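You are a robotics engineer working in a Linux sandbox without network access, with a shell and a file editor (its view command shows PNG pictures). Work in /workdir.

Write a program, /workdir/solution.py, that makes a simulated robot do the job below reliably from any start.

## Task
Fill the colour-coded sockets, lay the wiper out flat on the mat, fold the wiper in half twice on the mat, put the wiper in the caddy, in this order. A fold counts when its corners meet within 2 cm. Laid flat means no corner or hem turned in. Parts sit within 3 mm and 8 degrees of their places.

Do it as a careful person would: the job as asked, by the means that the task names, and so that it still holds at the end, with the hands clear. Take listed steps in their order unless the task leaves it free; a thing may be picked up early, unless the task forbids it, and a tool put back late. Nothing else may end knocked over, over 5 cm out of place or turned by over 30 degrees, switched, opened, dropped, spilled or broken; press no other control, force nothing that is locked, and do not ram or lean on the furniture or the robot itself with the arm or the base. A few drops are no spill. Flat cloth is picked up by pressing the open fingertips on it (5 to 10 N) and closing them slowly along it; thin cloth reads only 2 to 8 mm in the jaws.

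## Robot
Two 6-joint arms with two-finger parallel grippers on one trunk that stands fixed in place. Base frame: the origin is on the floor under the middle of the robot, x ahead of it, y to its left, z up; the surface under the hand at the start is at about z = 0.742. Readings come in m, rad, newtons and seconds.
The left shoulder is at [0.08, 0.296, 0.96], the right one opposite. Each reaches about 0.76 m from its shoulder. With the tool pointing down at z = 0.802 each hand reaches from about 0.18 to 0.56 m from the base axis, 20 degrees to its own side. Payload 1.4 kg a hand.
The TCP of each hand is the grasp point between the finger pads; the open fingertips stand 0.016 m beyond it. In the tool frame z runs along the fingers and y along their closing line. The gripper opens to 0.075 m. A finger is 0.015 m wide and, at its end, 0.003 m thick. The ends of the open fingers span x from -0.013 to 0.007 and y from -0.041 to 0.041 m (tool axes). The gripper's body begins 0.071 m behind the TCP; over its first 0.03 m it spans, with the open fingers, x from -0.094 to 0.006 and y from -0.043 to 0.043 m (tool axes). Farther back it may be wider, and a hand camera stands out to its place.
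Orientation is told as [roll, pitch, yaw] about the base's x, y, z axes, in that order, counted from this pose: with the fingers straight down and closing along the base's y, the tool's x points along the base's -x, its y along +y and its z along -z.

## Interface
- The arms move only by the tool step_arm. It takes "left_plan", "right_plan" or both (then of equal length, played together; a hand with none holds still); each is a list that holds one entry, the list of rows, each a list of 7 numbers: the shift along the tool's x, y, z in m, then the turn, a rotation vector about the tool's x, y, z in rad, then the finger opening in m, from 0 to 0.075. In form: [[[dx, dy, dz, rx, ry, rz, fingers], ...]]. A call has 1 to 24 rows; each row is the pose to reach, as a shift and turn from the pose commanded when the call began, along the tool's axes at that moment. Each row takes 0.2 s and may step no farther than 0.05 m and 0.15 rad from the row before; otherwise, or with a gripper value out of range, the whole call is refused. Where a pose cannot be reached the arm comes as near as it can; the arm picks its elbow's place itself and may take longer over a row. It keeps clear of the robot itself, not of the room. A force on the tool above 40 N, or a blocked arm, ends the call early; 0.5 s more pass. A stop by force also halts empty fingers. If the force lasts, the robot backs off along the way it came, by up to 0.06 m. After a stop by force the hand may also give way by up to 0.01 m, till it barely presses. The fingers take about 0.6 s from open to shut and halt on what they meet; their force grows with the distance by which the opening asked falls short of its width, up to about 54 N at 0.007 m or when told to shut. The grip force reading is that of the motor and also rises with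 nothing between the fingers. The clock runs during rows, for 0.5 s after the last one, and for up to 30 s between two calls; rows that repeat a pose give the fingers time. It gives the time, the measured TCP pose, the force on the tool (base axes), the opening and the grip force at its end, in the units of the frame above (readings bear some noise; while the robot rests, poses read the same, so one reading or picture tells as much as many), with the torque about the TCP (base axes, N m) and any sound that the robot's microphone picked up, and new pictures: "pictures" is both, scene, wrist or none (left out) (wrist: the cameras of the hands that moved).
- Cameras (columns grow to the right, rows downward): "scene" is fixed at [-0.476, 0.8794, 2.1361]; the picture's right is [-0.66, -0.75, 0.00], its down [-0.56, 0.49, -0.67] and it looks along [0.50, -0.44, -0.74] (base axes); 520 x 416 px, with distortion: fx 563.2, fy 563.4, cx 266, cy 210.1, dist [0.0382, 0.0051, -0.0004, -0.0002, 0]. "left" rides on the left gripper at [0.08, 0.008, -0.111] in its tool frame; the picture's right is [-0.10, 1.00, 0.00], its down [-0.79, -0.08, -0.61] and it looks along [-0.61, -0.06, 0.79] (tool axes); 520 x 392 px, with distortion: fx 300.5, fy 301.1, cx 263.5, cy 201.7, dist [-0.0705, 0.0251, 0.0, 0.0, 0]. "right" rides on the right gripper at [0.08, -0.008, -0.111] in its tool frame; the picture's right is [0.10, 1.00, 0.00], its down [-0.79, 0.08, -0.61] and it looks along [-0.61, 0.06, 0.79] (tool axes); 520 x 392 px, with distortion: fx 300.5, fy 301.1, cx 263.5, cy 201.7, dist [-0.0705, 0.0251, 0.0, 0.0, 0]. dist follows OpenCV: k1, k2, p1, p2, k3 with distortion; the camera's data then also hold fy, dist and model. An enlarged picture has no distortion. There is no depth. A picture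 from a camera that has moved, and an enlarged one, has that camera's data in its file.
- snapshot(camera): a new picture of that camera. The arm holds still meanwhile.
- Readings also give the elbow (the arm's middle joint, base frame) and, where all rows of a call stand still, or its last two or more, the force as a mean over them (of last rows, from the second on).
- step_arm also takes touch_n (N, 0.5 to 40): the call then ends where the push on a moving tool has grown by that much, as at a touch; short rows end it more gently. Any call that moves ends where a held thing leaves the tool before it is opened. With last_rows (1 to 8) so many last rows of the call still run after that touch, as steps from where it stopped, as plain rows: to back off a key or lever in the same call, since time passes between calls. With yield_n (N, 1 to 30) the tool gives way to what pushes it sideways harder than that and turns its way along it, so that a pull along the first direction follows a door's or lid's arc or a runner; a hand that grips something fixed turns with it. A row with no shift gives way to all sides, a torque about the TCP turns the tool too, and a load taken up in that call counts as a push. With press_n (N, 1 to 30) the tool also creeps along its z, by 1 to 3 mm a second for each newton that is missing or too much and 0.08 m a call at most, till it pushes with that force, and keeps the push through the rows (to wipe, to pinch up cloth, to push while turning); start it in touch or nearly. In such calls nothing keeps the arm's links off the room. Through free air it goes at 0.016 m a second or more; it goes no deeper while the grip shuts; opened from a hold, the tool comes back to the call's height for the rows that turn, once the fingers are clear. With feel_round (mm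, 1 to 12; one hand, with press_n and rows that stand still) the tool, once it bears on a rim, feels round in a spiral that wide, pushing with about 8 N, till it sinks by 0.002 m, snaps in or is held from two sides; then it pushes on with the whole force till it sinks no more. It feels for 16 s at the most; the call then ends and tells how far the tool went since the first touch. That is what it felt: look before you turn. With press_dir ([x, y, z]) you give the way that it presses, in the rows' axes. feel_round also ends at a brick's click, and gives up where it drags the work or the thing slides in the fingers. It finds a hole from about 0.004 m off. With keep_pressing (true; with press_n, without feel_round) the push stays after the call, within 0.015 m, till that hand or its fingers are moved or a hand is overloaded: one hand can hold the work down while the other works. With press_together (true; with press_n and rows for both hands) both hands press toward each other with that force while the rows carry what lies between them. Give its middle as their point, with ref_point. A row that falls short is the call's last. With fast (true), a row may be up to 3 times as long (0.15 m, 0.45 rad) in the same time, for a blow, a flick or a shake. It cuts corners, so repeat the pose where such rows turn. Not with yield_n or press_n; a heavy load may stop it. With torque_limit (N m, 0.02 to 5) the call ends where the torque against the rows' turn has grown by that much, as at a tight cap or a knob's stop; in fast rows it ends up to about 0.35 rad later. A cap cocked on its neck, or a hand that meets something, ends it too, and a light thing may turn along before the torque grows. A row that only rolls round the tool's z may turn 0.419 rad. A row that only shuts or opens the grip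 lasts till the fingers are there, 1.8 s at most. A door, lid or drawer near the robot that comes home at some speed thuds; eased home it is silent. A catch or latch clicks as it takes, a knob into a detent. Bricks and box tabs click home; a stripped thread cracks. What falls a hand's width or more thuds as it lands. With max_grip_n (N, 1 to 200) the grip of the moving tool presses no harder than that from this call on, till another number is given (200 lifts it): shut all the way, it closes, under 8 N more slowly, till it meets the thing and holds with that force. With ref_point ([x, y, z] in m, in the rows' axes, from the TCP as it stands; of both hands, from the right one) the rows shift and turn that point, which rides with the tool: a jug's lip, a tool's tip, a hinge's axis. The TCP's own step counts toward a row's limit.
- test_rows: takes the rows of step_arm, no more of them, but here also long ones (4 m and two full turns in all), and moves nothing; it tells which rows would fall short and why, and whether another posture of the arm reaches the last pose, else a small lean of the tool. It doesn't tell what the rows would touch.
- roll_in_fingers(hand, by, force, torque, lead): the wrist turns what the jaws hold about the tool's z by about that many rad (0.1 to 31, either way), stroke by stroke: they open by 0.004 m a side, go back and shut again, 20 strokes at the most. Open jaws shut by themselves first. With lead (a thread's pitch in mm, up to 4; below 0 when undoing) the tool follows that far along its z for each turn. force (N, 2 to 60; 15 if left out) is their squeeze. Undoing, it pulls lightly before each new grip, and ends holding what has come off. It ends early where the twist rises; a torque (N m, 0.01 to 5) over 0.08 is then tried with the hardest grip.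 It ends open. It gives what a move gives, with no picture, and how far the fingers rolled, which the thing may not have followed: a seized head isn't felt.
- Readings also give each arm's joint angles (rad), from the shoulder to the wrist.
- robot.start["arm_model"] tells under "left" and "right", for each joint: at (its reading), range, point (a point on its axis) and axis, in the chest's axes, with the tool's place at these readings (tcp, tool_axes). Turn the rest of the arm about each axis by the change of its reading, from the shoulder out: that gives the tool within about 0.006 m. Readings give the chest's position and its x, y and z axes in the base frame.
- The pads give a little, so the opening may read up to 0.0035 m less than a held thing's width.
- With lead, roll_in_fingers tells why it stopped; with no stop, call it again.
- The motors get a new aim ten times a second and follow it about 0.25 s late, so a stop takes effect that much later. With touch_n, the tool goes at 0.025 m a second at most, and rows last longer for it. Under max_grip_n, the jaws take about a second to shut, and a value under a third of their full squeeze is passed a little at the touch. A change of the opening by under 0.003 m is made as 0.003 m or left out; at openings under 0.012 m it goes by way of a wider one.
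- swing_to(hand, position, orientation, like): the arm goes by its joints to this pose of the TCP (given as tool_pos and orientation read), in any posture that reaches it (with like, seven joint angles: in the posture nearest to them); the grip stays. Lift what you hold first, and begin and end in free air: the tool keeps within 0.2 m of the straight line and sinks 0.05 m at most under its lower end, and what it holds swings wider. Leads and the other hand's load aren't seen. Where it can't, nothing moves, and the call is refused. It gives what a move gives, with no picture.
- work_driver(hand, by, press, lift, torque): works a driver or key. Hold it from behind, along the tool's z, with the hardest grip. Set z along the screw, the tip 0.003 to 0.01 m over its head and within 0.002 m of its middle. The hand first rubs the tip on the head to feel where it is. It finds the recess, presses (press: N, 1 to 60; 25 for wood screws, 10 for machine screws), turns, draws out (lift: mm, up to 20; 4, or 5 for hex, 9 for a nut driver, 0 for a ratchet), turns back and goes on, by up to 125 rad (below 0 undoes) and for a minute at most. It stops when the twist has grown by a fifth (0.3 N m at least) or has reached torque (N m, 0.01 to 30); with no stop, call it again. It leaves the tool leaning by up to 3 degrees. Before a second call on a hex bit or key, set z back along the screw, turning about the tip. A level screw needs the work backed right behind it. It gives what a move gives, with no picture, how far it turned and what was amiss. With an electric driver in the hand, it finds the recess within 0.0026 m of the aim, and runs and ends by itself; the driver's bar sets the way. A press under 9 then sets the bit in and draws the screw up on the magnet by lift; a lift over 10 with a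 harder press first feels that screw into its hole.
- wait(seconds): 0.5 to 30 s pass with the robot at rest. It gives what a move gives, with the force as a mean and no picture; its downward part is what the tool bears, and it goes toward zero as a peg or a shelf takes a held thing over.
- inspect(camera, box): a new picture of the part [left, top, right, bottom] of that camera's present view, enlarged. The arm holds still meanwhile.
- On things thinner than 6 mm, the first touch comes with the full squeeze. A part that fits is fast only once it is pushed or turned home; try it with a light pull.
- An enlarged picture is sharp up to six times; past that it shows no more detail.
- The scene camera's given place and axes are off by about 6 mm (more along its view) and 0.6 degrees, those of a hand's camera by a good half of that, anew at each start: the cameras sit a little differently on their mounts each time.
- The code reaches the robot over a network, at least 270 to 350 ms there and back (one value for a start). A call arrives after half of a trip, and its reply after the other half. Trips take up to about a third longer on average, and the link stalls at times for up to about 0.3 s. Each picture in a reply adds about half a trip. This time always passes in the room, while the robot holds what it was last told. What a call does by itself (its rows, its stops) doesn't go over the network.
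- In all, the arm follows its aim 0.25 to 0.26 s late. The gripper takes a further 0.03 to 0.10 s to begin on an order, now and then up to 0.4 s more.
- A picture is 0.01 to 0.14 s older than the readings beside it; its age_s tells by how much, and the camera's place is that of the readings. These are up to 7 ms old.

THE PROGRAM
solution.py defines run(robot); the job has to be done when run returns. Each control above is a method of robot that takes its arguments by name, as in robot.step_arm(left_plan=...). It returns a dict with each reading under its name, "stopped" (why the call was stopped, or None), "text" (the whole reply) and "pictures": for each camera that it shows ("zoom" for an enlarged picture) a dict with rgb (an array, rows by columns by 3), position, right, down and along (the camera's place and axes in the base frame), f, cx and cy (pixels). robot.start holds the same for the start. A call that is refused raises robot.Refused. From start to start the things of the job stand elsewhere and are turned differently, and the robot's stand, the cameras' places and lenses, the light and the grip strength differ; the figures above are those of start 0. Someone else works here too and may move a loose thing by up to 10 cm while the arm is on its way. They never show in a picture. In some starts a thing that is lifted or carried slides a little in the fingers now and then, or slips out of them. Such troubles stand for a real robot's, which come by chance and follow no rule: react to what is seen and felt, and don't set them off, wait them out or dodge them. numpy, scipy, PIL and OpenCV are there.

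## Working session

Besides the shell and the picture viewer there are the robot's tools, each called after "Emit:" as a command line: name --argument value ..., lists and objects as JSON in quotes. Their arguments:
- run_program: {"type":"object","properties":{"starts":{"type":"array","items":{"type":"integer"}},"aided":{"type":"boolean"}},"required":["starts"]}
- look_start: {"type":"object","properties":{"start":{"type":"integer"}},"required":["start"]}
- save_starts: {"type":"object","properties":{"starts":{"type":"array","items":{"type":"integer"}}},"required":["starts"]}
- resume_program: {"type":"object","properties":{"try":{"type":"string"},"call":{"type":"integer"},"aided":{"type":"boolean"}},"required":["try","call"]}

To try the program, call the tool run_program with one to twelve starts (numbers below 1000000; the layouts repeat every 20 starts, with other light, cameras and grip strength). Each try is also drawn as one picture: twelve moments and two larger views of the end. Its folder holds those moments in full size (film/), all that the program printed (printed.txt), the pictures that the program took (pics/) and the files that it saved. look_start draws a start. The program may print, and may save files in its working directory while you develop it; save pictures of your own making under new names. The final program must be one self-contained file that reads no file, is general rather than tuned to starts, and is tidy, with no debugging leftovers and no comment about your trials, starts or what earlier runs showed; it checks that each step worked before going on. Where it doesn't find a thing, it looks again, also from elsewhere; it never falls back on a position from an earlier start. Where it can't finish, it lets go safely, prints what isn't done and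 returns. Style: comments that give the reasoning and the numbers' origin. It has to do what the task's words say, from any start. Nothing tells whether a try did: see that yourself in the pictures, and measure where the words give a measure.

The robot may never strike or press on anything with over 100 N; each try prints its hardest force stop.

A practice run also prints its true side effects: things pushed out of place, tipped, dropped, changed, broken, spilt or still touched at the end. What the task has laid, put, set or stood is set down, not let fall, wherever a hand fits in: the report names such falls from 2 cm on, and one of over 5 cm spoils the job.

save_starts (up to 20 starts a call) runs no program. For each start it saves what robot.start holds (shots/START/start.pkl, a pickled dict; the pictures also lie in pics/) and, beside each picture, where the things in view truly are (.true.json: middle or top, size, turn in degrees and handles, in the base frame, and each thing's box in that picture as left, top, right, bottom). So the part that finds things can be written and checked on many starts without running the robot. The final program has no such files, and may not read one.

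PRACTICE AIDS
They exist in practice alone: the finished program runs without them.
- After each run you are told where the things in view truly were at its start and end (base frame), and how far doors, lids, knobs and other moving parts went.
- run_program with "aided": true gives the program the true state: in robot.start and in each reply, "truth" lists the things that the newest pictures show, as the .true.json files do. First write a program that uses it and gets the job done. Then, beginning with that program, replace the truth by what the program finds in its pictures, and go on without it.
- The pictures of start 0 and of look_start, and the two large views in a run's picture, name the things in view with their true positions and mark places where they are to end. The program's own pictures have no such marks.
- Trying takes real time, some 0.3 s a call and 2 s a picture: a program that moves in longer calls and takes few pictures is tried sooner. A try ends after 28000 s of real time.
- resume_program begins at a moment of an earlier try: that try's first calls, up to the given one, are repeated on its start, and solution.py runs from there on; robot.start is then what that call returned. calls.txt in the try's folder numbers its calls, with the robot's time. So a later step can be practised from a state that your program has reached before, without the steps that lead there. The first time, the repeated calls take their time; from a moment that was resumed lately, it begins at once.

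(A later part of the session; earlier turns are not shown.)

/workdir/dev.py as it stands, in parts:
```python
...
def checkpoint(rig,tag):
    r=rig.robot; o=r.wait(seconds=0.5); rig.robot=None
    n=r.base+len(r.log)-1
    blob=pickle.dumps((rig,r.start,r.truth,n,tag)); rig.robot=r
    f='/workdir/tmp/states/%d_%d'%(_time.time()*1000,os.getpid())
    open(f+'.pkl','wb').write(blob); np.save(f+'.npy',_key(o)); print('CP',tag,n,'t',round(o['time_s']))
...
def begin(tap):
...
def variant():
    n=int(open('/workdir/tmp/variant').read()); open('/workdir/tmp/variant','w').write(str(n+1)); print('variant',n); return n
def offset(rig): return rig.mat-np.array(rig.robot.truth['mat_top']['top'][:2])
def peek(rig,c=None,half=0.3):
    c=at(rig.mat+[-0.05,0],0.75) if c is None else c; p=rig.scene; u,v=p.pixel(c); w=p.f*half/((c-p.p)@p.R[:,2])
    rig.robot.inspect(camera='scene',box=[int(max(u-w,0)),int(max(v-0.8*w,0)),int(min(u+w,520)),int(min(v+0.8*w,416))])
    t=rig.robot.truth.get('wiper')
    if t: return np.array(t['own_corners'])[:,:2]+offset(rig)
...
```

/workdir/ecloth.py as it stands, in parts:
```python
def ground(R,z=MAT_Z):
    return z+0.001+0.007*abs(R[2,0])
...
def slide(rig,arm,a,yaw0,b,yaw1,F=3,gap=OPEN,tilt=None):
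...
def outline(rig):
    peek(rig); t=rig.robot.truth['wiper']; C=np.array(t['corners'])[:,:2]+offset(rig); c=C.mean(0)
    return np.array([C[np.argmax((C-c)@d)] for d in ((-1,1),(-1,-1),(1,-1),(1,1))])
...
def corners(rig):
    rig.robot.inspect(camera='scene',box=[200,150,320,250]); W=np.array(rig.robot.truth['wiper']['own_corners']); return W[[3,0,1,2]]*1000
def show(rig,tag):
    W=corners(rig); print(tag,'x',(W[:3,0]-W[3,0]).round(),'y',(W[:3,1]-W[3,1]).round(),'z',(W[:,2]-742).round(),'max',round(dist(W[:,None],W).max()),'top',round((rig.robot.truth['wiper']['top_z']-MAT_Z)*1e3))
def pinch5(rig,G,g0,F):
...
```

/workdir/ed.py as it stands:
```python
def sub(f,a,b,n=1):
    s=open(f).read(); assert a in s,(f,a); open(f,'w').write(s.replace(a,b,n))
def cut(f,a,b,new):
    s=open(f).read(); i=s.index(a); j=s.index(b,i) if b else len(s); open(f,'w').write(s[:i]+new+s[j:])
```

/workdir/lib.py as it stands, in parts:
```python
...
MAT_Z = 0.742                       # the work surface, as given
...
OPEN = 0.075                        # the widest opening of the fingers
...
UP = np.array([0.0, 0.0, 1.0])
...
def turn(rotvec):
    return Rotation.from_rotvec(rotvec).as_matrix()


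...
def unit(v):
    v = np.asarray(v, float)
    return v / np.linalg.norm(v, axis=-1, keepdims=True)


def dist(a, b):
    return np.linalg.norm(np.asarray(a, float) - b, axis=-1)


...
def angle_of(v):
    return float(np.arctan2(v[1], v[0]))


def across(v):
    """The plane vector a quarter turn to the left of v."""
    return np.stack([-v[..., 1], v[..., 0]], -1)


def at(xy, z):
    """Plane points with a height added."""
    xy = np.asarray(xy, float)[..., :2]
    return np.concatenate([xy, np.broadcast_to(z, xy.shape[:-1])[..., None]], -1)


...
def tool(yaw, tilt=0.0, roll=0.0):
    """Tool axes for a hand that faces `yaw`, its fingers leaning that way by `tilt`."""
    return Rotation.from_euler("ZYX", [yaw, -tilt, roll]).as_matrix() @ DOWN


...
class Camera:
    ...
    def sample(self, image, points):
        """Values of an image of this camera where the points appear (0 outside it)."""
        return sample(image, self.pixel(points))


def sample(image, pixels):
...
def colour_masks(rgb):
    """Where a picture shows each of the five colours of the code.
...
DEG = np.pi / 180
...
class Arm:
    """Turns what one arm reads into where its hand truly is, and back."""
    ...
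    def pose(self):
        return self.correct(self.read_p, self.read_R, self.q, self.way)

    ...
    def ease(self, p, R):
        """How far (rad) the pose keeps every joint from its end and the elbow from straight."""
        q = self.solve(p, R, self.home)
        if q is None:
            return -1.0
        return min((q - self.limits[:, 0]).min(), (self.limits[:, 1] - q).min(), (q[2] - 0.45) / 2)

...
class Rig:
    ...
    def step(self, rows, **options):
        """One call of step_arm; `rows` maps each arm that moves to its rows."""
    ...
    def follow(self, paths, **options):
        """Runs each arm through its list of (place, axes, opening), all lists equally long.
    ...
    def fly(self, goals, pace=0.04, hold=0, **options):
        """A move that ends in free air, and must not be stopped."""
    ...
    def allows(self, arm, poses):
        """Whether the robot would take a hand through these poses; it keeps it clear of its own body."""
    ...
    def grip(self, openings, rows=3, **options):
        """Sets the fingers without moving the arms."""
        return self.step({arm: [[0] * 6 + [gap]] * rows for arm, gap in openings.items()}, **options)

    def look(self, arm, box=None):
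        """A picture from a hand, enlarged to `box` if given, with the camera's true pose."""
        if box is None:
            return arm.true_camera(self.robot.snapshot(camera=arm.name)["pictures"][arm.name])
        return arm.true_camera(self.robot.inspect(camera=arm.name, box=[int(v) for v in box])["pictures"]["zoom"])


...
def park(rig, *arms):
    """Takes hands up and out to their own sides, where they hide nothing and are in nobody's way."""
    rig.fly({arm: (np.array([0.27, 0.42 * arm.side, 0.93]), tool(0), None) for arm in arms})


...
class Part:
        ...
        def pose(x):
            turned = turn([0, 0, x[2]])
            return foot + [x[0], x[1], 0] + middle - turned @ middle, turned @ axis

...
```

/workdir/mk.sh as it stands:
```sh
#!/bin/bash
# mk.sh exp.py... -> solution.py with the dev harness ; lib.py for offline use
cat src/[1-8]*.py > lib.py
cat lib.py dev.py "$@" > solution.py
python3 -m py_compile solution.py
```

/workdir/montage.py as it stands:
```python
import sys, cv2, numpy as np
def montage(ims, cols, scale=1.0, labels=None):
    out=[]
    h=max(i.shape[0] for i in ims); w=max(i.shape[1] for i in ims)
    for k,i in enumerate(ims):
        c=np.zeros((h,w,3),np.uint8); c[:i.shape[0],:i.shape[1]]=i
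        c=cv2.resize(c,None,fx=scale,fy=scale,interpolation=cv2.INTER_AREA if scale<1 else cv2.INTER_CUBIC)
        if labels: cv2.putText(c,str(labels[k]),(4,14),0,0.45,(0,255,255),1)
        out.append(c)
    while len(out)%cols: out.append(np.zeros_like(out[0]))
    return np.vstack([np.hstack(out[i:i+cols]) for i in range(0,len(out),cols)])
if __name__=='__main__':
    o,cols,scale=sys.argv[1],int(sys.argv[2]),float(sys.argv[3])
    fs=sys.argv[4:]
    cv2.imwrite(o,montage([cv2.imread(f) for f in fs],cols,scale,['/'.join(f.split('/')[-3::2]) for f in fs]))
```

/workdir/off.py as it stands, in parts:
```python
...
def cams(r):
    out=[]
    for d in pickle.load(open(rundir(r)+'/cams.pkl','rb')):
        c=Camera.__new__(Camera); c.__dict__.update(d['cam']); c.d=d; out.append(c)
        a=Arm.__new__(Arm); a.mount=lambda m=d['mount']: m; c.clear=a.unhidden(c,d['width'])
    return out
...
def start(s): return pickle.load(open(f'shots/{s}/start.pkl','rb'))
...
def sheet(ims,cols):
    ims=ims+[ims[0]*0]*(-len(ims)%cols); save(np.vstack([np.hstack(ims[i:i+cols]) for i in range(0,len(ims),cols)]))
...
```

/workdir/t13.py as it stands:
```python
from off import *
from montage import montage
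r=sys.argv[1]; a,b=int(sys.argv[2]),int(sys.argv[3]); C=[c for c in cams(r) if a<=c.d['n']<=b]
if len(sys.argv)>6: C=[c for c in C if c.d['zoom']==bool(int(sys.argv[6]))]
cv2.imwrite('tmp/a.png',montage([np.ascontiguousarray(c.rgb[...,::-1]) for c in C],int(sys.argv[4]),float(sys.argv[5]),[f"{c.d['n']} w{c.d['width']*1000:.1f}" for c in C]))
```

View /workdir/tmp/a.png

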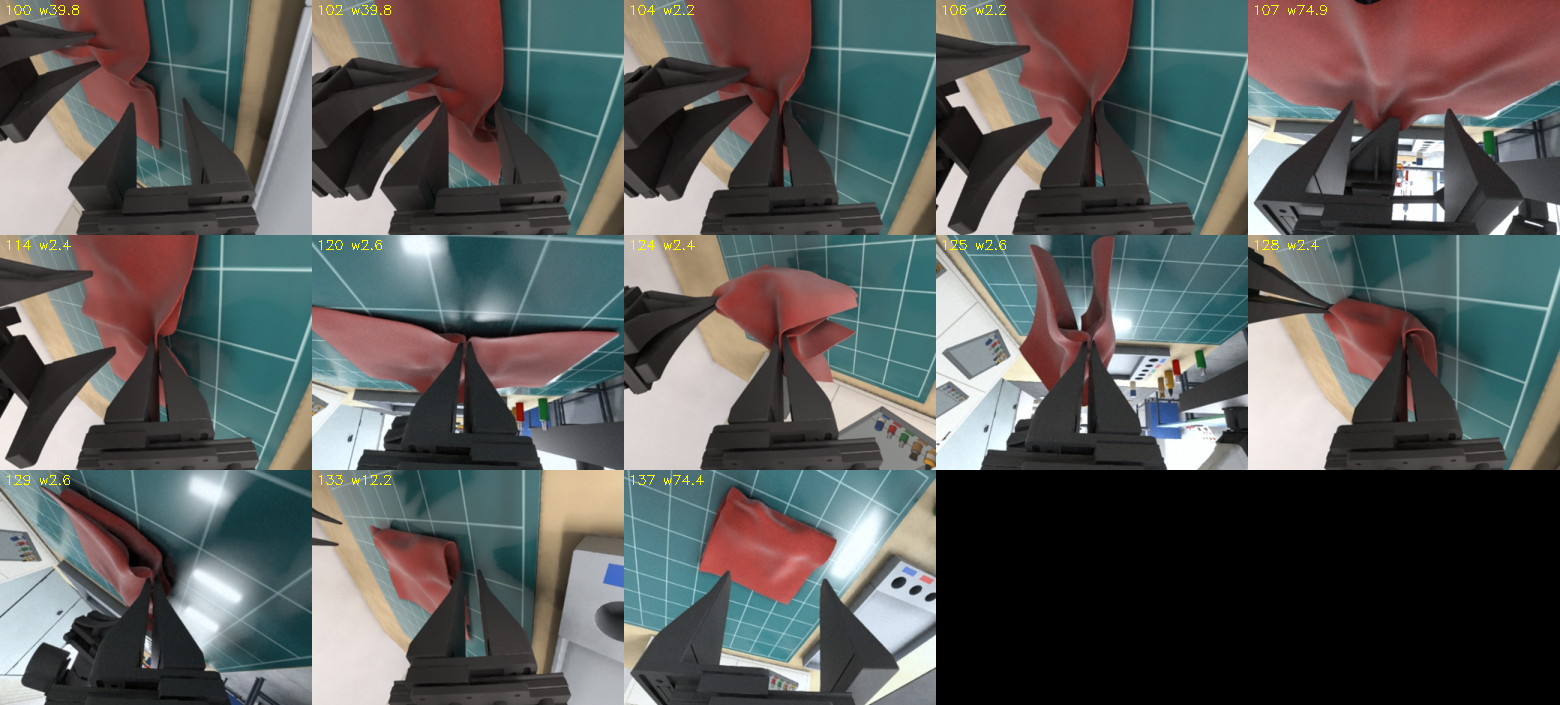

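```bash
cd /workdir && cat > k1.py <<'EOF'
from off import *
st=start(0); L,Rr=Arm(st,'left'),Arm(st,'right')
def side_pose(s,psi,rho,pitch): return turn([0,-pitch,0])@turn([-s*rho,0,0])@tool(-s*psi)
for rho in (0.55,0.72):
  print('rho',rho,'far: max x for pitch 0,.15,.3,.45 at y=.07,.12 z=.76/.82')
  for y in (0.07,0.12):
    print('  ',y,[[max([round(x,2) for x in np.arange(0.45,0.7,0.01) if L.ease(np.array([x,y,z]),side_pose(1,0,rho,p))>0.02],default=0) for p in (0,.15,.3,.45)] for z in (0.76,0.82)])
  print(' near: max spin (deg) for pitch -.2,0,.3')
  for x in (0.26,0.30,0.34,0.38):
    print('  ',x,[[max([d for d in range(90,200,5) if L.ease(np.array([x,y,0.76]),side_pose(1,d*DEG,rho,p))>0.02],default=0) for p in (-.2,0,.3)] for y in (0.02,0.07,0.12)])
  print(' mid: max x facing, z .85,.9',[max([round(x,2) for x in np.arange(0.35,0.7,0.01) if L.ease(np.array([x,0.07,z]),side_pose(1,np.pi/2,rho,0))>0.02],default=0) for z in (0.75,0.85,0.9)])
print(L.limits.round(2).tolist())
EOF
python3 k1.py
```

```text
rho 0.55 far: max x for pitch 0,.15,.3,.45 at y=.07,.12 z=.76/.82
   0.07 [[np.float64(0.54), np.float64(0.57), np.float64(0.6), np.float64(0.64)], [np.float64(0.53), np.float64(0.56), np.float64(0.6), np.float64(0.63)]]
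   0.12 [[np.float64(0.54), np.float64(0.58), np.float64(0.61), np.float64(0.64)], [np.float64(0.54), np.float64(0.57), np.float64(0.6), np.float64(0.64)]]
 near: max spin (deg) for pitch -.2,0,.3
   0.26 [[170, 170, 170], [160, 160, 165], [145, 150, 155]]
   0.3 [[160, 165, 165], [155, 155, 160], [145, 145, 150]]
   0.34 [[155, 160, 160], [150, 150, 150], [140, 140, 145]]
   0.38 [[155, 155, 155], [145, 145, 150], [135, 140, 140]]
 mid: max x facing, z .85,.9 [np.float64(0.57), np.float64(0.55), np.float64(0.53)]
rho 0.72 far: max x for pitch 0,.15,.3,.45 at y=.07,.12 z=.76/.82
   0.07 [[np.float64(0.54), np.float64(0.58), np.float64(0.61), np.float64(0.64)], [np.float64(0.54), np.float64(0.57), np.float64(0.6), np.float64(0.63)]]
   0.12 [[np.float64(0.55), np.float64(0.58), np.float64(0.61), np.float64(0.64)], [np.float64(0.54), np.float64(0.57), np.float64(0.6), np.float64(0.64)]]
 near: max spin (deg) for pitch -.2,0,.3
   0.26 [[170, 170, 170], [160, 160, 160], [145, 145, 125]]
   0.3 [[165, 165, 160], [150, 155, 155], [140, 140, 145]]
   0.34 [[160, 160, 155], [150, 150, 150], [135, 140, 140]]
   0.38 [[155, 155, 155], [145, 145, 145], [135, 135, 135]]
 mid: max x facing, z .85,.9 [np.float64(0.58), np.float64(0.57), np.float64(0.55)]
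[[-2.58, 3.02], [-1.54, 2.06], [0.03, 3.05], [-1.54, 1.54], [0.03, 3.11], [-2.06, 2.06]]
```

```bash
cd /workdir && cat > e17.py <<'EOF'
def hem_profile(cam,a,n,u):
    s=np.arange(-0.04,0.0401,0.002); h=np.arange(-0.012,0.04,0.001)
    P=at(a+s[:,None,None]*u+0*h[None,:,None],MAT_Z+h[None,:]+0*s[:,None])
    red=cam.sample(colour_masks(cam.rgb)['red']&cam.clear,P)>0.5
    return s,h[red.argmax(1)]
def side_pose(u,s,psi,rho,pitch): return turn(angle_of(u)*UP)@turn([0,-pitch,0])@turn([-s*rho,0,0])@tool(-s*psi)
def experiment(tap):
    rig=begin(tap); r,l=rig.right,rig.left
    if rig.tag!='placed':
        C=outline(rig); slide(rig,r,C.mean(0),0,np.array([0.43,-0.02]),-angle_of(C[3]-C[0])); park(rig,r); checkpoint(rig,'placed')
    v=variant(); gt,peak=VAR[v]
    C=outline(rig); n=unit(C[0]+C[3]-C[1]-C[2]); u=-across(n); W0=corners(rig); print(C.round(3).tolist())
    F,g0=8,0.072; ro=0.72; gl=0.04; pitch=0.1; u3=at(u,0)
    a=C[3]-0.046*u
    xy=a-n*0.076; R=tool(angle_of(n),0.65); Rl=side_pose(u,1,0,ro,pitch)
    def low(inset,z,along=0,g=gl): return at(a-n*inset+u*along,MAT_Z+z)-Rl[:,1]*(g/2+0.003)-u3*0.003,Rl,g
    rig.fly({r:(at(xy,0.78),R,g0),l:low(-0.04,0.04,0.03)})
    rig.fly({r:(at(xy,ground(R)+0.01),R,g0),l:low(-0.04,0.008,0.03)},pace=0.015)
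    p=at(xy+0.7*(xy-r.pose[0][:2]),ground(R))
    s=rig.follow({r:[(p,R,g0,F*k) for k in (0,0.3,0.6,1,1)]+[(p,R,w,F) for w in np.linspace(g0,gt,7)[1:]]+[(p,R,gt,F)]*2}); print('tent',s,(corners(rig)-W0)[:,:2].round().tolist()); c=rig.look(l)
    s,h=hem_profile(c,a-n*0.002,n,u); print((h*1000).round().astype(int)[::2].tolist()); w=np.maximum(h-0.5*h.max(),0); apex=s@w/w.sum(); print('apex',apex)
    s=rig.follow({l:[low(i,0.003,apex) for i in np.linspace(-0.03,0.006,8)]+[low(0.006,0.003,apex)]*2}); rig.look(l)
    rig.grip({l:0.0},rows=4); print('grip',l.width); rig.look(l)
    rig.follow({r:[(p,R,w,F) for w in np.linspace(gt,0.075,7)[1:]]+[(p,R,0.075,0),(p+0.03*UP,R,0.075)]}); rig.look(l)
    print('flat',(corners(rig)-W0)[:,:2].round().tolist())
    def off():
        W=corners(rig)[:,:2]/1000+offset(rig); m=W[np.argsort(W@u)[2:]].mean(0); return (m-l.pose[0][:2]-0.003*u)@u
    e=off(); print('from end',e); pl=low(0.006,0.003,apex)[0]+(e-0.016)*u3
    rig.grip({l:0.012}); rig.fly({l:(pl,Rl,0.012)},pace=0.004,hold=1); rig.grip({l:0.0}); print('from end',off(),l.width,(corners(rig)-W0)[:,:2].round().tolist()); rig.look(l)
    W=corners(rig)[:,:2]/1000+offset(rig); near=W[np.argsort(W@u)[:2]].mean(0); far=W[np.argsort(W@u)[2:]].mean(0)
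    goal=near+(pl[:2]-far)*1; goal=goal-2*u*((pl[:2]-far)@u)
    g=0.03; xr=C[2]-u*0.021+n*(g/2-0.003); Rr=side_pose(u,-1,0,0,pitch+0.1)
    rig.fly({r:(at(xr,0.79),Rr,g)})
    S=pinch5(rig,{r:(xr,Rr)},g,7); rig.follow({r:[(*S[r],0,7*k) for k in (0.5,0)]}); print('R',r.width); rig.look(r)
    rig.fly({r:(at(xr+n*0.005,MAT_Z+0.015),side_pose(u,-1,0,ro,pitch),0)},pace=0.01); rig.look(r)
    A={l:pl[:2],r:xr+n*0.005}; D=goal-pl[:2]; print('sep',dist(A[l],A[r]),'D',D)
    rows=[]
    for t in np.linspace(0,1,31)[1:]:
        k=(1-np.cos(np.pi*t))/2; h=0.015+peak*np.sin(np.pi*t)**1.0*(1-0.3*(k-0.5))
        rows.append((k,h,np.interp(t,[0,0.1,0.42,0.8,1],[0,0.15,1.57,2.4,2.55]),np.interp(t,[0,1],[pitch,0.15])))
    P={a:[(at(A[a]+k*D,MAT_Z+h),side_pose(u,a.side,psi,ro,pi),0) for k,h,psi,pi in rows] for a in A}
    for i,j in ((0,10),(10,20),(20,30)):
        s=rig.follow({a:p[i:j] for a,p in P.items()}); show(rig,f'arc{j}'+(s or '')); rig.look(l); peek(rig,half=0.2)
    rig.grip({l:0.014,r:0.014},rows=3); rig.look(r)
    rig.fly({a:(P[a][-1][0]+at(n*a.side*0.05,0.01),P[a][-1][1],None) for a in A},pace=0.008); show(rig,'end'); rig.look(l)
    rig.fly({a:(a.pose[0]+[0.03,0,0.08],side_pose(u,a.side,1.2,0.5,0),None) for a in A})
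    park(rig,l); rig.fly({r:(at(C.mean(0)+[-0.12,0],0.88),tool(0.3),OPEN)}); rig.look(r)
VAR=[(0.03,0.08),(0.03,0.08)]
EOF
echo 0 > tmp/variant; ./mk.sh ecloth.py e17.py
```

```text
(no output)
```

Emit:
resume_program --try "021_start0" --call 93 --aided true

```text
start 0: the program ran to its end; ended at 233 s after 51 calls; force stops 0; side effects: shift cloth is still touched; picture: runs/051_start0/film.png
truly, at the start (base frame, m): oil dropper middle [0.234, 0.334, 0.782], turned 131.0 degrees; tip brush middle [0.233, 0.413, 0.776], turned 118.0 degrees; green gauge middle [0.215, 0.179, 0.773], turned -56.0 degrees; red gauge middle [0.249, 0.243, 0.773], turned -59.0 degrees; wax stick middle [0.323, 0.478, 0.771], turned -139.0 degrees; wiper middle [0.451, -0.362, 0.742], its own corners [[0.273, -0.248, 0.744], [0.298, -0.513, 0.742], [0.635, -0.481, 0.741], [0.603, -0.205, 0.743]], 99% lying open; mat top [0.42, -0.07, 0.742], turned -90.0 degrees; caddy top [0.488, 0.275, 0.744], turned -90.0 degrees; caddy middle [0.46, 0.275, 0.752], turned -90.0 degrees
truly, at the end (base frame, m): oil dropper middle [0.234, 0.334, 0.782], turned 131.0 degrees; tip brush middle [0.233, 0.413, 0.776], turned 118.0 degrees; green gauge middle [0.215, 0.179, 0.773], turned -56.0 degrees; red gauge middle [0.249, 0.243, 0.773], turned -59.0 degrees; wax stick middle [0.323, 0.478, 0.771], turned -139.0 degrees; wiper middle [0.397, 0.003, 0.749], its own corners [[0.297, 0.067, 0.743], [0.57, 0.051, 0.743], [0.301, 0.054, 0.776], [0.297, 0.073, 0.743]], 38% lying open; mat top [0.42, -0.07, 0.742], turned -90.0 degrees; caddy top [0.488, 0.275, 0.744], turned -90.0 degrees; caddy middle [0.46, 0.275, 0.752], turned -90.0 degrees; leaflet middle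 [0.769, 0.01, 0.873], turned -90.0 degrees
slide None [-8. -0.  4.] [-2.2 -0.9  2.9]
CP placed 100 t 167
variant 0
[[0.28, 0.069], [0.277, -0.099], [0.552, -0.107], [0.558, 0.062]]
tent None [[21.0, -2.0], [21.0, -2.0], [9.0, -12.0], [13.0, -12.0]]
[2, 2, 2, 2, 2, 2, 2, 2, 2, 3, 3, 3, 3, 3, 4, 6, 9, 16, -12, -12, -12]
apex 0.028888888888888953
grip 0.0019
flat [[22.0, -2.0], [23.0, -1.0], [14.0, -11.0], [19.0, -15.0]]
from end 0.03430701179952525
from end 0.020323005107363654 0.0017 [[22.0, -2.0], [23.0, -1.0], [20.0, -11.0], [18.0, -21.0]]
R 0.0
sep 0.13022679458295278 D [-0.2294  0.0188]
arc10 x [-201. -201.   73.] y [34. 28. 24.] z [  1.   1.   1. 105.] max 274 top 105
arc20 x [-64. -64. 210.] y [25. 19. 14.] z [ 1.  1.  1. 95.] max 274 top 95
arc30 x [  1.   1. 273.] y [15.  9. -7.] z [ 1.  1.  1. 27.] max 274 top 32
Traceback (most recent call last):
  File "solution.py", line 545, in fly
    stopped = self.move(goals, pace, hold, **options)
  File "solution.py", line 541, in move
    return self.follow(self.line(goals, pace, hold), **options)
           ~~~~~~~~~~~^^^^^^^^^^^^^^^^^^^^^^^^^^^^^^^^^^^^^^^^^
  File "solution.py", line 499, in follow
    raise Unfinished(f"the {arm.name} hand can't reach {np.round(p, 3)}")
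<run_path>.Unfinished: the left hand can't reach [0.325 0.1   0.766]
```

```bash
cd /workdir && python3 t13.py last 0 999 5 0.6
```

```text
(no output)
```

View /workdir/tmp/a.png

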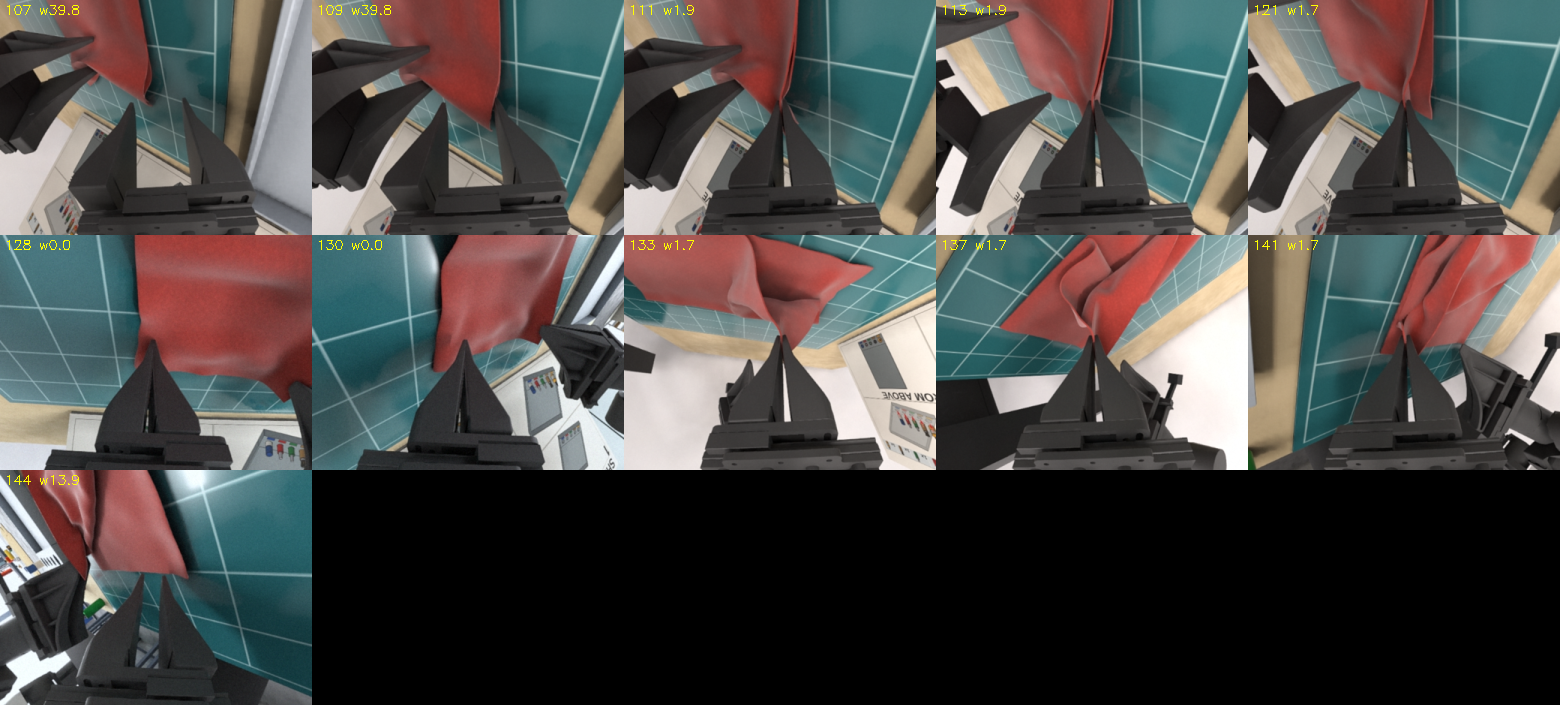

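```bash
cd /workdir && python3 - <<'EOF'
from ed import *
sub('e17.py',"a=C[3]-0.046*u","a=C[3]-0.125*u")
sub('e17.py',"""    rig.follow({r:[(p,R,w,F) for w in np.linspace(gt,0.075,7)[1:]]+[(p,R,0.075,0),(p+0.03*UP,R,0.075)]}); rig.look(l)""",
"""    rig.grip({l:0.014})
    rig.follow({r:[(p,R,w,F) for w in np.linspace(gt,0.075,7)[1:]]+[(p,R,0.075,F/2)]}); rig.look(l)""")
sub('e17.py',"""    rig.grip({l:0.012}); rig.fly({l:(pl,Rl,0.012)},pace=0.004,hold=1); rig.grip({l:0.0});""",
"""    rig.fly({l:(pl-0.04*u3-0.004*UP,Rl,0.014)},pace=0.006); rig.look(l); rig.fly({l:(pl-0.004*UP,Rl,0.014)},pace=0.006,hold=1); rig.look(l); rig.grip({l:0.0}); rig.follow({r:[(p,R,0.075,0),(p+0.03*UP,R,0.075)]});""")
sub('e17.py',"g=0.03; xr=C[2]-u*0.021+n*(g/2-0.003)","C=outline(rig); g=0.04; xr=C[2]-u*0.021+n*(g/2+0.006)")
sub('e17.py',"""    rig.fly({r:(at(xr,0.79),Rr,g)})
""","""    rig.fly({r:(at(xr,0.79),Rr,g)}); rig.look(r)
""")
sub('e17.py',"at(n*a.side*0.05,0.01),P[a][-1][1],None)","at(n*a.side*0.04,0.01),side_pose(u,a.side,2.35,ro,0.15),None)")
sub('e17.py',"A={l:pl[:2],r:xr+n*0.005}","A={l:pl[:2],r:xr+n*0.0}")
sub('e17.py',"; peek(rig,half=0.2)","")
EOF
echo 0 > tmp/variant; ./mk.sh ecloth.py e17.py
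```

```text
(no output)
```

Emit:
resume_program --try "051_start0" --call 100 --aided true

```text
start 0: the program ran to its end; ended at 251 s after 54 calls; force stops 0; side effects: none; picture: runs/052_start0/film.png
truly, at the start (base frame, m): oil dropper middle [0.234, 0.334, 0.782], turned 131.0 degrees; tip brush middle [0.233, 0.413, 0.776], turned 118.0 degrees; green gauge middle [0.215, 0.179, 0.773], turned -56.0 degrees; red gauge middle [0.249, 0.243, 0.773], turned -59.0 degrees; wax stick middle [0.323, 0.478, 0.771], turned -139.0 degrees; wiper middle [0.451, -0.362, 0.742], its own corners [[0.273, -0.248, 0.744], [0.298, -0.513, 0.742], [0.635, -0.481, 0.741], [0.603, -0.205, 0.743]], 99% lying open; mat top [0.42, -0.07, 0.742], turned -90.0 degrees; caddy top [0.488, 0.275, 0.744], turned -90.0 degrees; caddy middle [0.46, 0.275, 0.752], turned -90.0 degrees
truly, at the end (base frame, m): oil dropper middle [0.234, 0.334, 0.782], turned 131.0 degrees; tip brush middle [0.233, 0.413, 0.776], turned 118.0 degrees; green gauge middle [0.215, 0.179, 0.773], turned -56.0 degrees; red gauge middle [0.249, 0.243, 0.773], turned -59.0 degrees; wax stick middle [0.323, 0.478, 0.771], turned -139.0 degrees; wiper middle [0.362, -0.027, 0.751], its own corners [[0.307, 0.074, 0.743], [0.42, 0.024, 0.765], [0.404, 0.021, 0.768], [0.311, 0.08, 0.743]], 26% lying open; mat top [0.42, -0.07, 0.742], turned -90.0 degrees; caddy top [0.488, 0.275, 0.744], turned -90.0 degrees; caddy middle [0.46, 0.275, 0.752], turned -90.0 degrees
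variant 0
[[0.28, 0.069], [0.277, -0.099], [0.552, -0.107], [0.558, 0.062]]
tent None [[18.0, -3.0], [16.0, -1.0], [-18.0, 0.0], [-18.0, -1.0]]
[1, 1, 1, 1, 1, 1, 1, 1, 2, 3, 5, 9, 18, 13, 8, 5, 4, 3, 2, 2, 2]
apex 0.009461538461538506
grip 0.0026
flat [[15.0, 8.0], [13.0, 11.0], [-13.0, 9.0], [-9.0, 8.0]]
from end 0.10564680900297836
from end 0.023558017750936196 0.0 [[19.0, 12.0], [16.0, 13.0], [-7.0, 7.0], [0.0, 1.0]]
R 0.0038
sep 0.11711682039496304 D [-0.2038  0.0126]
arc10 x [-249. -253.   -2.] y [106. 100.   2.] z [1. 1. 1. 9.] max 272 top 105
arc20 x [-131. -135.   12.] y [67. 62. -1.] z [ 1.  1. 10. 19.] max 160 top 97
arc30 x [-90. -94.  15.] y [57. 51.  3.] z [ 1.  1. 25. 27.] max 121 top 34
end x [-93. -97.  16.] y [59. 53.  3.] z [ 1.  1. 23. 26.] max 126 top 32
```

```bash
cd /workdir && python3 t13.py last 0 999 6 0.5
```

```text
(no output)
```

View /workdir/tmp/a.png

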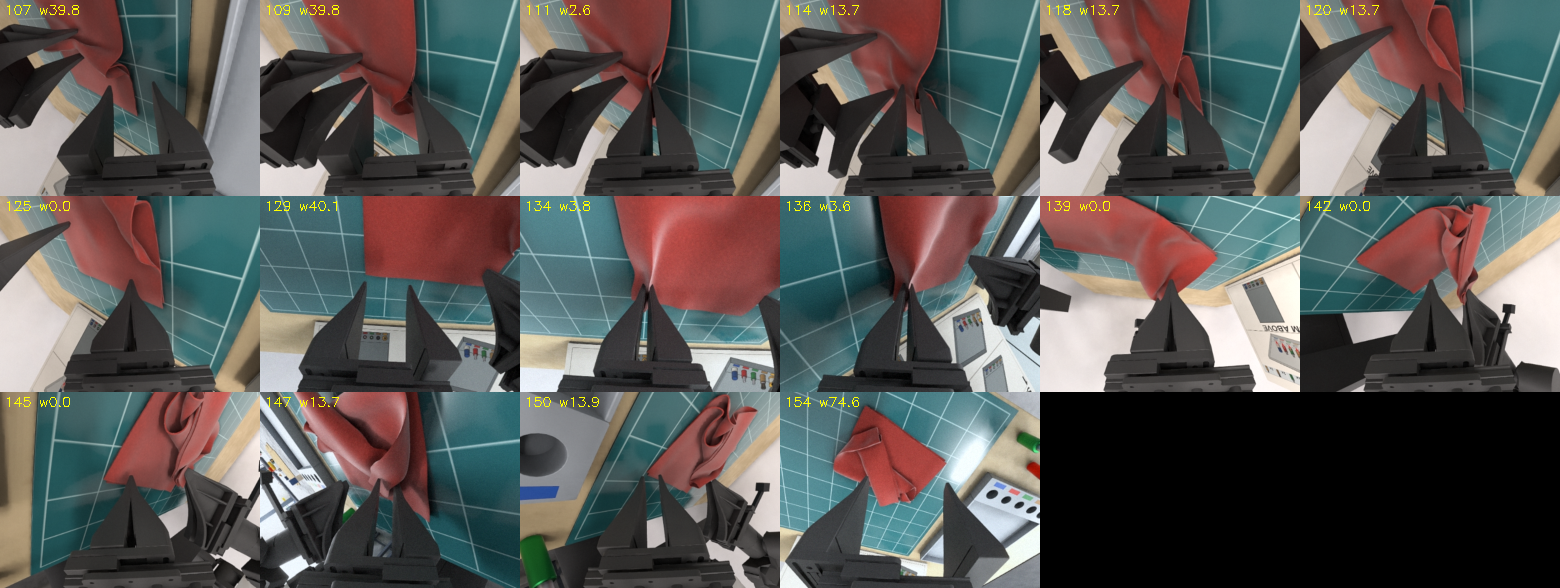

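```bash
cd /workdir && sed -i '/^def experiment/,$d' e17.py && cat e17.py >> ecloth.py && cat >> ecloth.py <<'EOF'
def squeeze(rig,a,g0,g1,step=0.006,hold=2):
    gs=list(np.linspace(g0,g1,int(abs(g0-g1)/step)+2)[1:])+[g1]*hold
    return rig.step({a:[[0]*6+[g] for g in gs]})['stopped']
def press(rig,a,xy,R,g,F):
    rig.fly({a:(at(xy,0.775),R,g)}); rig.fly({a:(at(xy,ground(R)+0.01),R,g)},pace=0.015)
    p=at(xy+0.7*(xy-a.pose[0][:2]),ground(R)); rig.follow({a:[(p,R,g,F*k) for k in (0,0.3,0.6,1,1)]}); return p
EOF
cat > e18.py <<'EOF'
def experiment(tap):
    rig=begin(tap); r,l=rig.right,rig.left
    F,g0=8,0.072; ro=0.8; gl=0.03
    for e,q,yaw,gt in ((.055,.055,90,.03),(.05,.052,60,.03),(.045,.045,45,.03),(.055,.075,70,.03)):
        C=outline(rig); n=unit(C[0]+C[3]-C[1]-C[2]); u=-across(n); W0=corners(rig); u3=at(u,0)
        Rl=side_pose(u,1,0,ro,0.1); a=C[3]-0.04*u
        def low(inset,z,along=0,g=gl): return at(a-n*inset+u*along,MAT_Z+z)-Rl[:,1]*(g/2+0.003)-u3*0.003,Rl,g
        R=tool(angle_of(u)+yaw*DEG,0.72); xy=C[3]-q*u-e*n
        rig.fly({l:low(-0.05,0.01,0.06)}); p=press(rig,r,xy,R,g0,F)
        s=squeeze(rig,r,g0,gt); print('tent',(e,q,yaw),s,(corners(rig)-W0).round().astype(int).tolist()); c=rig.look(l)
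        print([rig.allows(l,[low(i,0.003,0.01)[:2]]) for i in (-0.02,-0.01,0,0.005,0.01,0.02)])
        rig.fly({l:(at(a+n*0.05+u*0.02,MAT_Z+0.02),tool(angle_of(-n),0.7),0.07)}); rig.look(l)
        squeeze(rig,r,gt,0.074); rig.follow({r:[(p,R,0.074,0),(p+0.03*UP,R,0.074)]}); print('flat',(corners(rig)-W0)[:,:2].round().astype(int).tolist())
EOF
./mk.sh ecloth.py e18.py
```

```text
(no output)
```

Emit:
resume_program --try "051_start0" --call 100 --aided true

```text
start 0: the program ran to its end; ended at 270 s after 80 calls; force stops 0; side effects: none; picture: runs/053_start0/film.png
truly, at the start (base frame, m): oil dropper middle [0.234, 0.334, 0.782], turned 131.0 degrees; tip brush middle [0.233, 0.413, 0.776], turned 118.0 degrees; green gauge middle [0.215, 0.179, 0.773], turned -56.0 degrees; red gauge middle [0.249, 0.243, 0.773], turned -59.0 degrees; wax stick middle [0.323, 0.478, 0.771], turned -139.0 degrees; wiper middle [0.451, -0.362, 0.742], its own corners [[0.273, -0.248, 0.744], [0.298, -0.513, 0.742], [0.635, -0.481, 0.741], [0.603, -0.205, 0.743]], 99% lying open; mat top [0.42, -0.07, 0.742], turned -90.0 degrees; caddy top [0.488, 0.275, 0.744], turned -90.0 degrees; caddy middle [0.46, 0.275, 0.752], turned -90.0 degrees
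truly, at the end (base frame, m): oil dropper middle [0.234, 0.334, 0.782], turned 131.0 degrees; tip brush middle [0.233, 0.413, 0.776], turned 118.0 degrees; red gauge middle [0.249, 0.243, 0.773], turned -59.0 degrees; wax stick middle [0.323, 0.478, 0.771], turned -139.0 degrees; wiper middle [0.426, -0.004, 0.745], its own corners [[0.296, 0.076, 0.743], [0.548, 0.079, 0.743], [0.553, 0.082, 0.744], [0.295, 0.082, 0.743]], 49% lying open; mat top [0.42, -0.07, 0.742], turned -90.0 degrees; caddy top [0.488, 0.275, 0.744], turned -90.0 degrees; caddy middle [0.46, 0.275, 0.752], turned -90.0 degrees; leaflet middle [0.769, 0.01, 0.873], turned -90.0 degrees
tent (0.055, 0.055, 90) None [[25, 5, 0], [25, 6, 0], [-12, -4, 0], [-8, -5, 0]]
[True, True, True, True, True, True]
flat [[20, 5], [19, 6], [-7, 6], [-5, 6]]
tent (0.05, 0.052, 60) None [[7, 2, 0], [6, 2, 0], [-14, 7, 5], [-15, 10, 6]]
[True, True, True, True, True, True]
flat [[2, 1], [2, 1], [5, 2], [3, 3]]
tent (0.045, 0.045, 45) None [[2, 1, 0], [2, 1, 0], [-28, 8, 20], [-17, 10, 21]]
[True, True, True, True, True, True]
flat [[1, 1], [2, 1], [1, 4], [3, 3]]
tent (0.055, 0.075, 70) None [[19, 6, 0], [19, 5, 0], [-14, 0, 7], [-16, 1, 8]]
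[True, True, True, True, True, True]
flat [[-2, 0], [-1, 0], [-2, 3], [0, 2]]
```

```bash
cd /workdir && python3 -c "
from off import *
C=cams('last')
ims=[cv2.resize(c.rgb[80:290,150:380],None,fx=1.55,fy=1.55,interpolation=cv2.INTER_CUBIC) for c in C[0::2]]+[cv2.resize(c.rgb[80:290,150:380][::-1,::-1],None,fx=1.55,fy=1.55,interpolation=cv2.INTER_CUBIC) for c in C[1::2]]
sheet(ims,4)"
```

```text
(no output)
```

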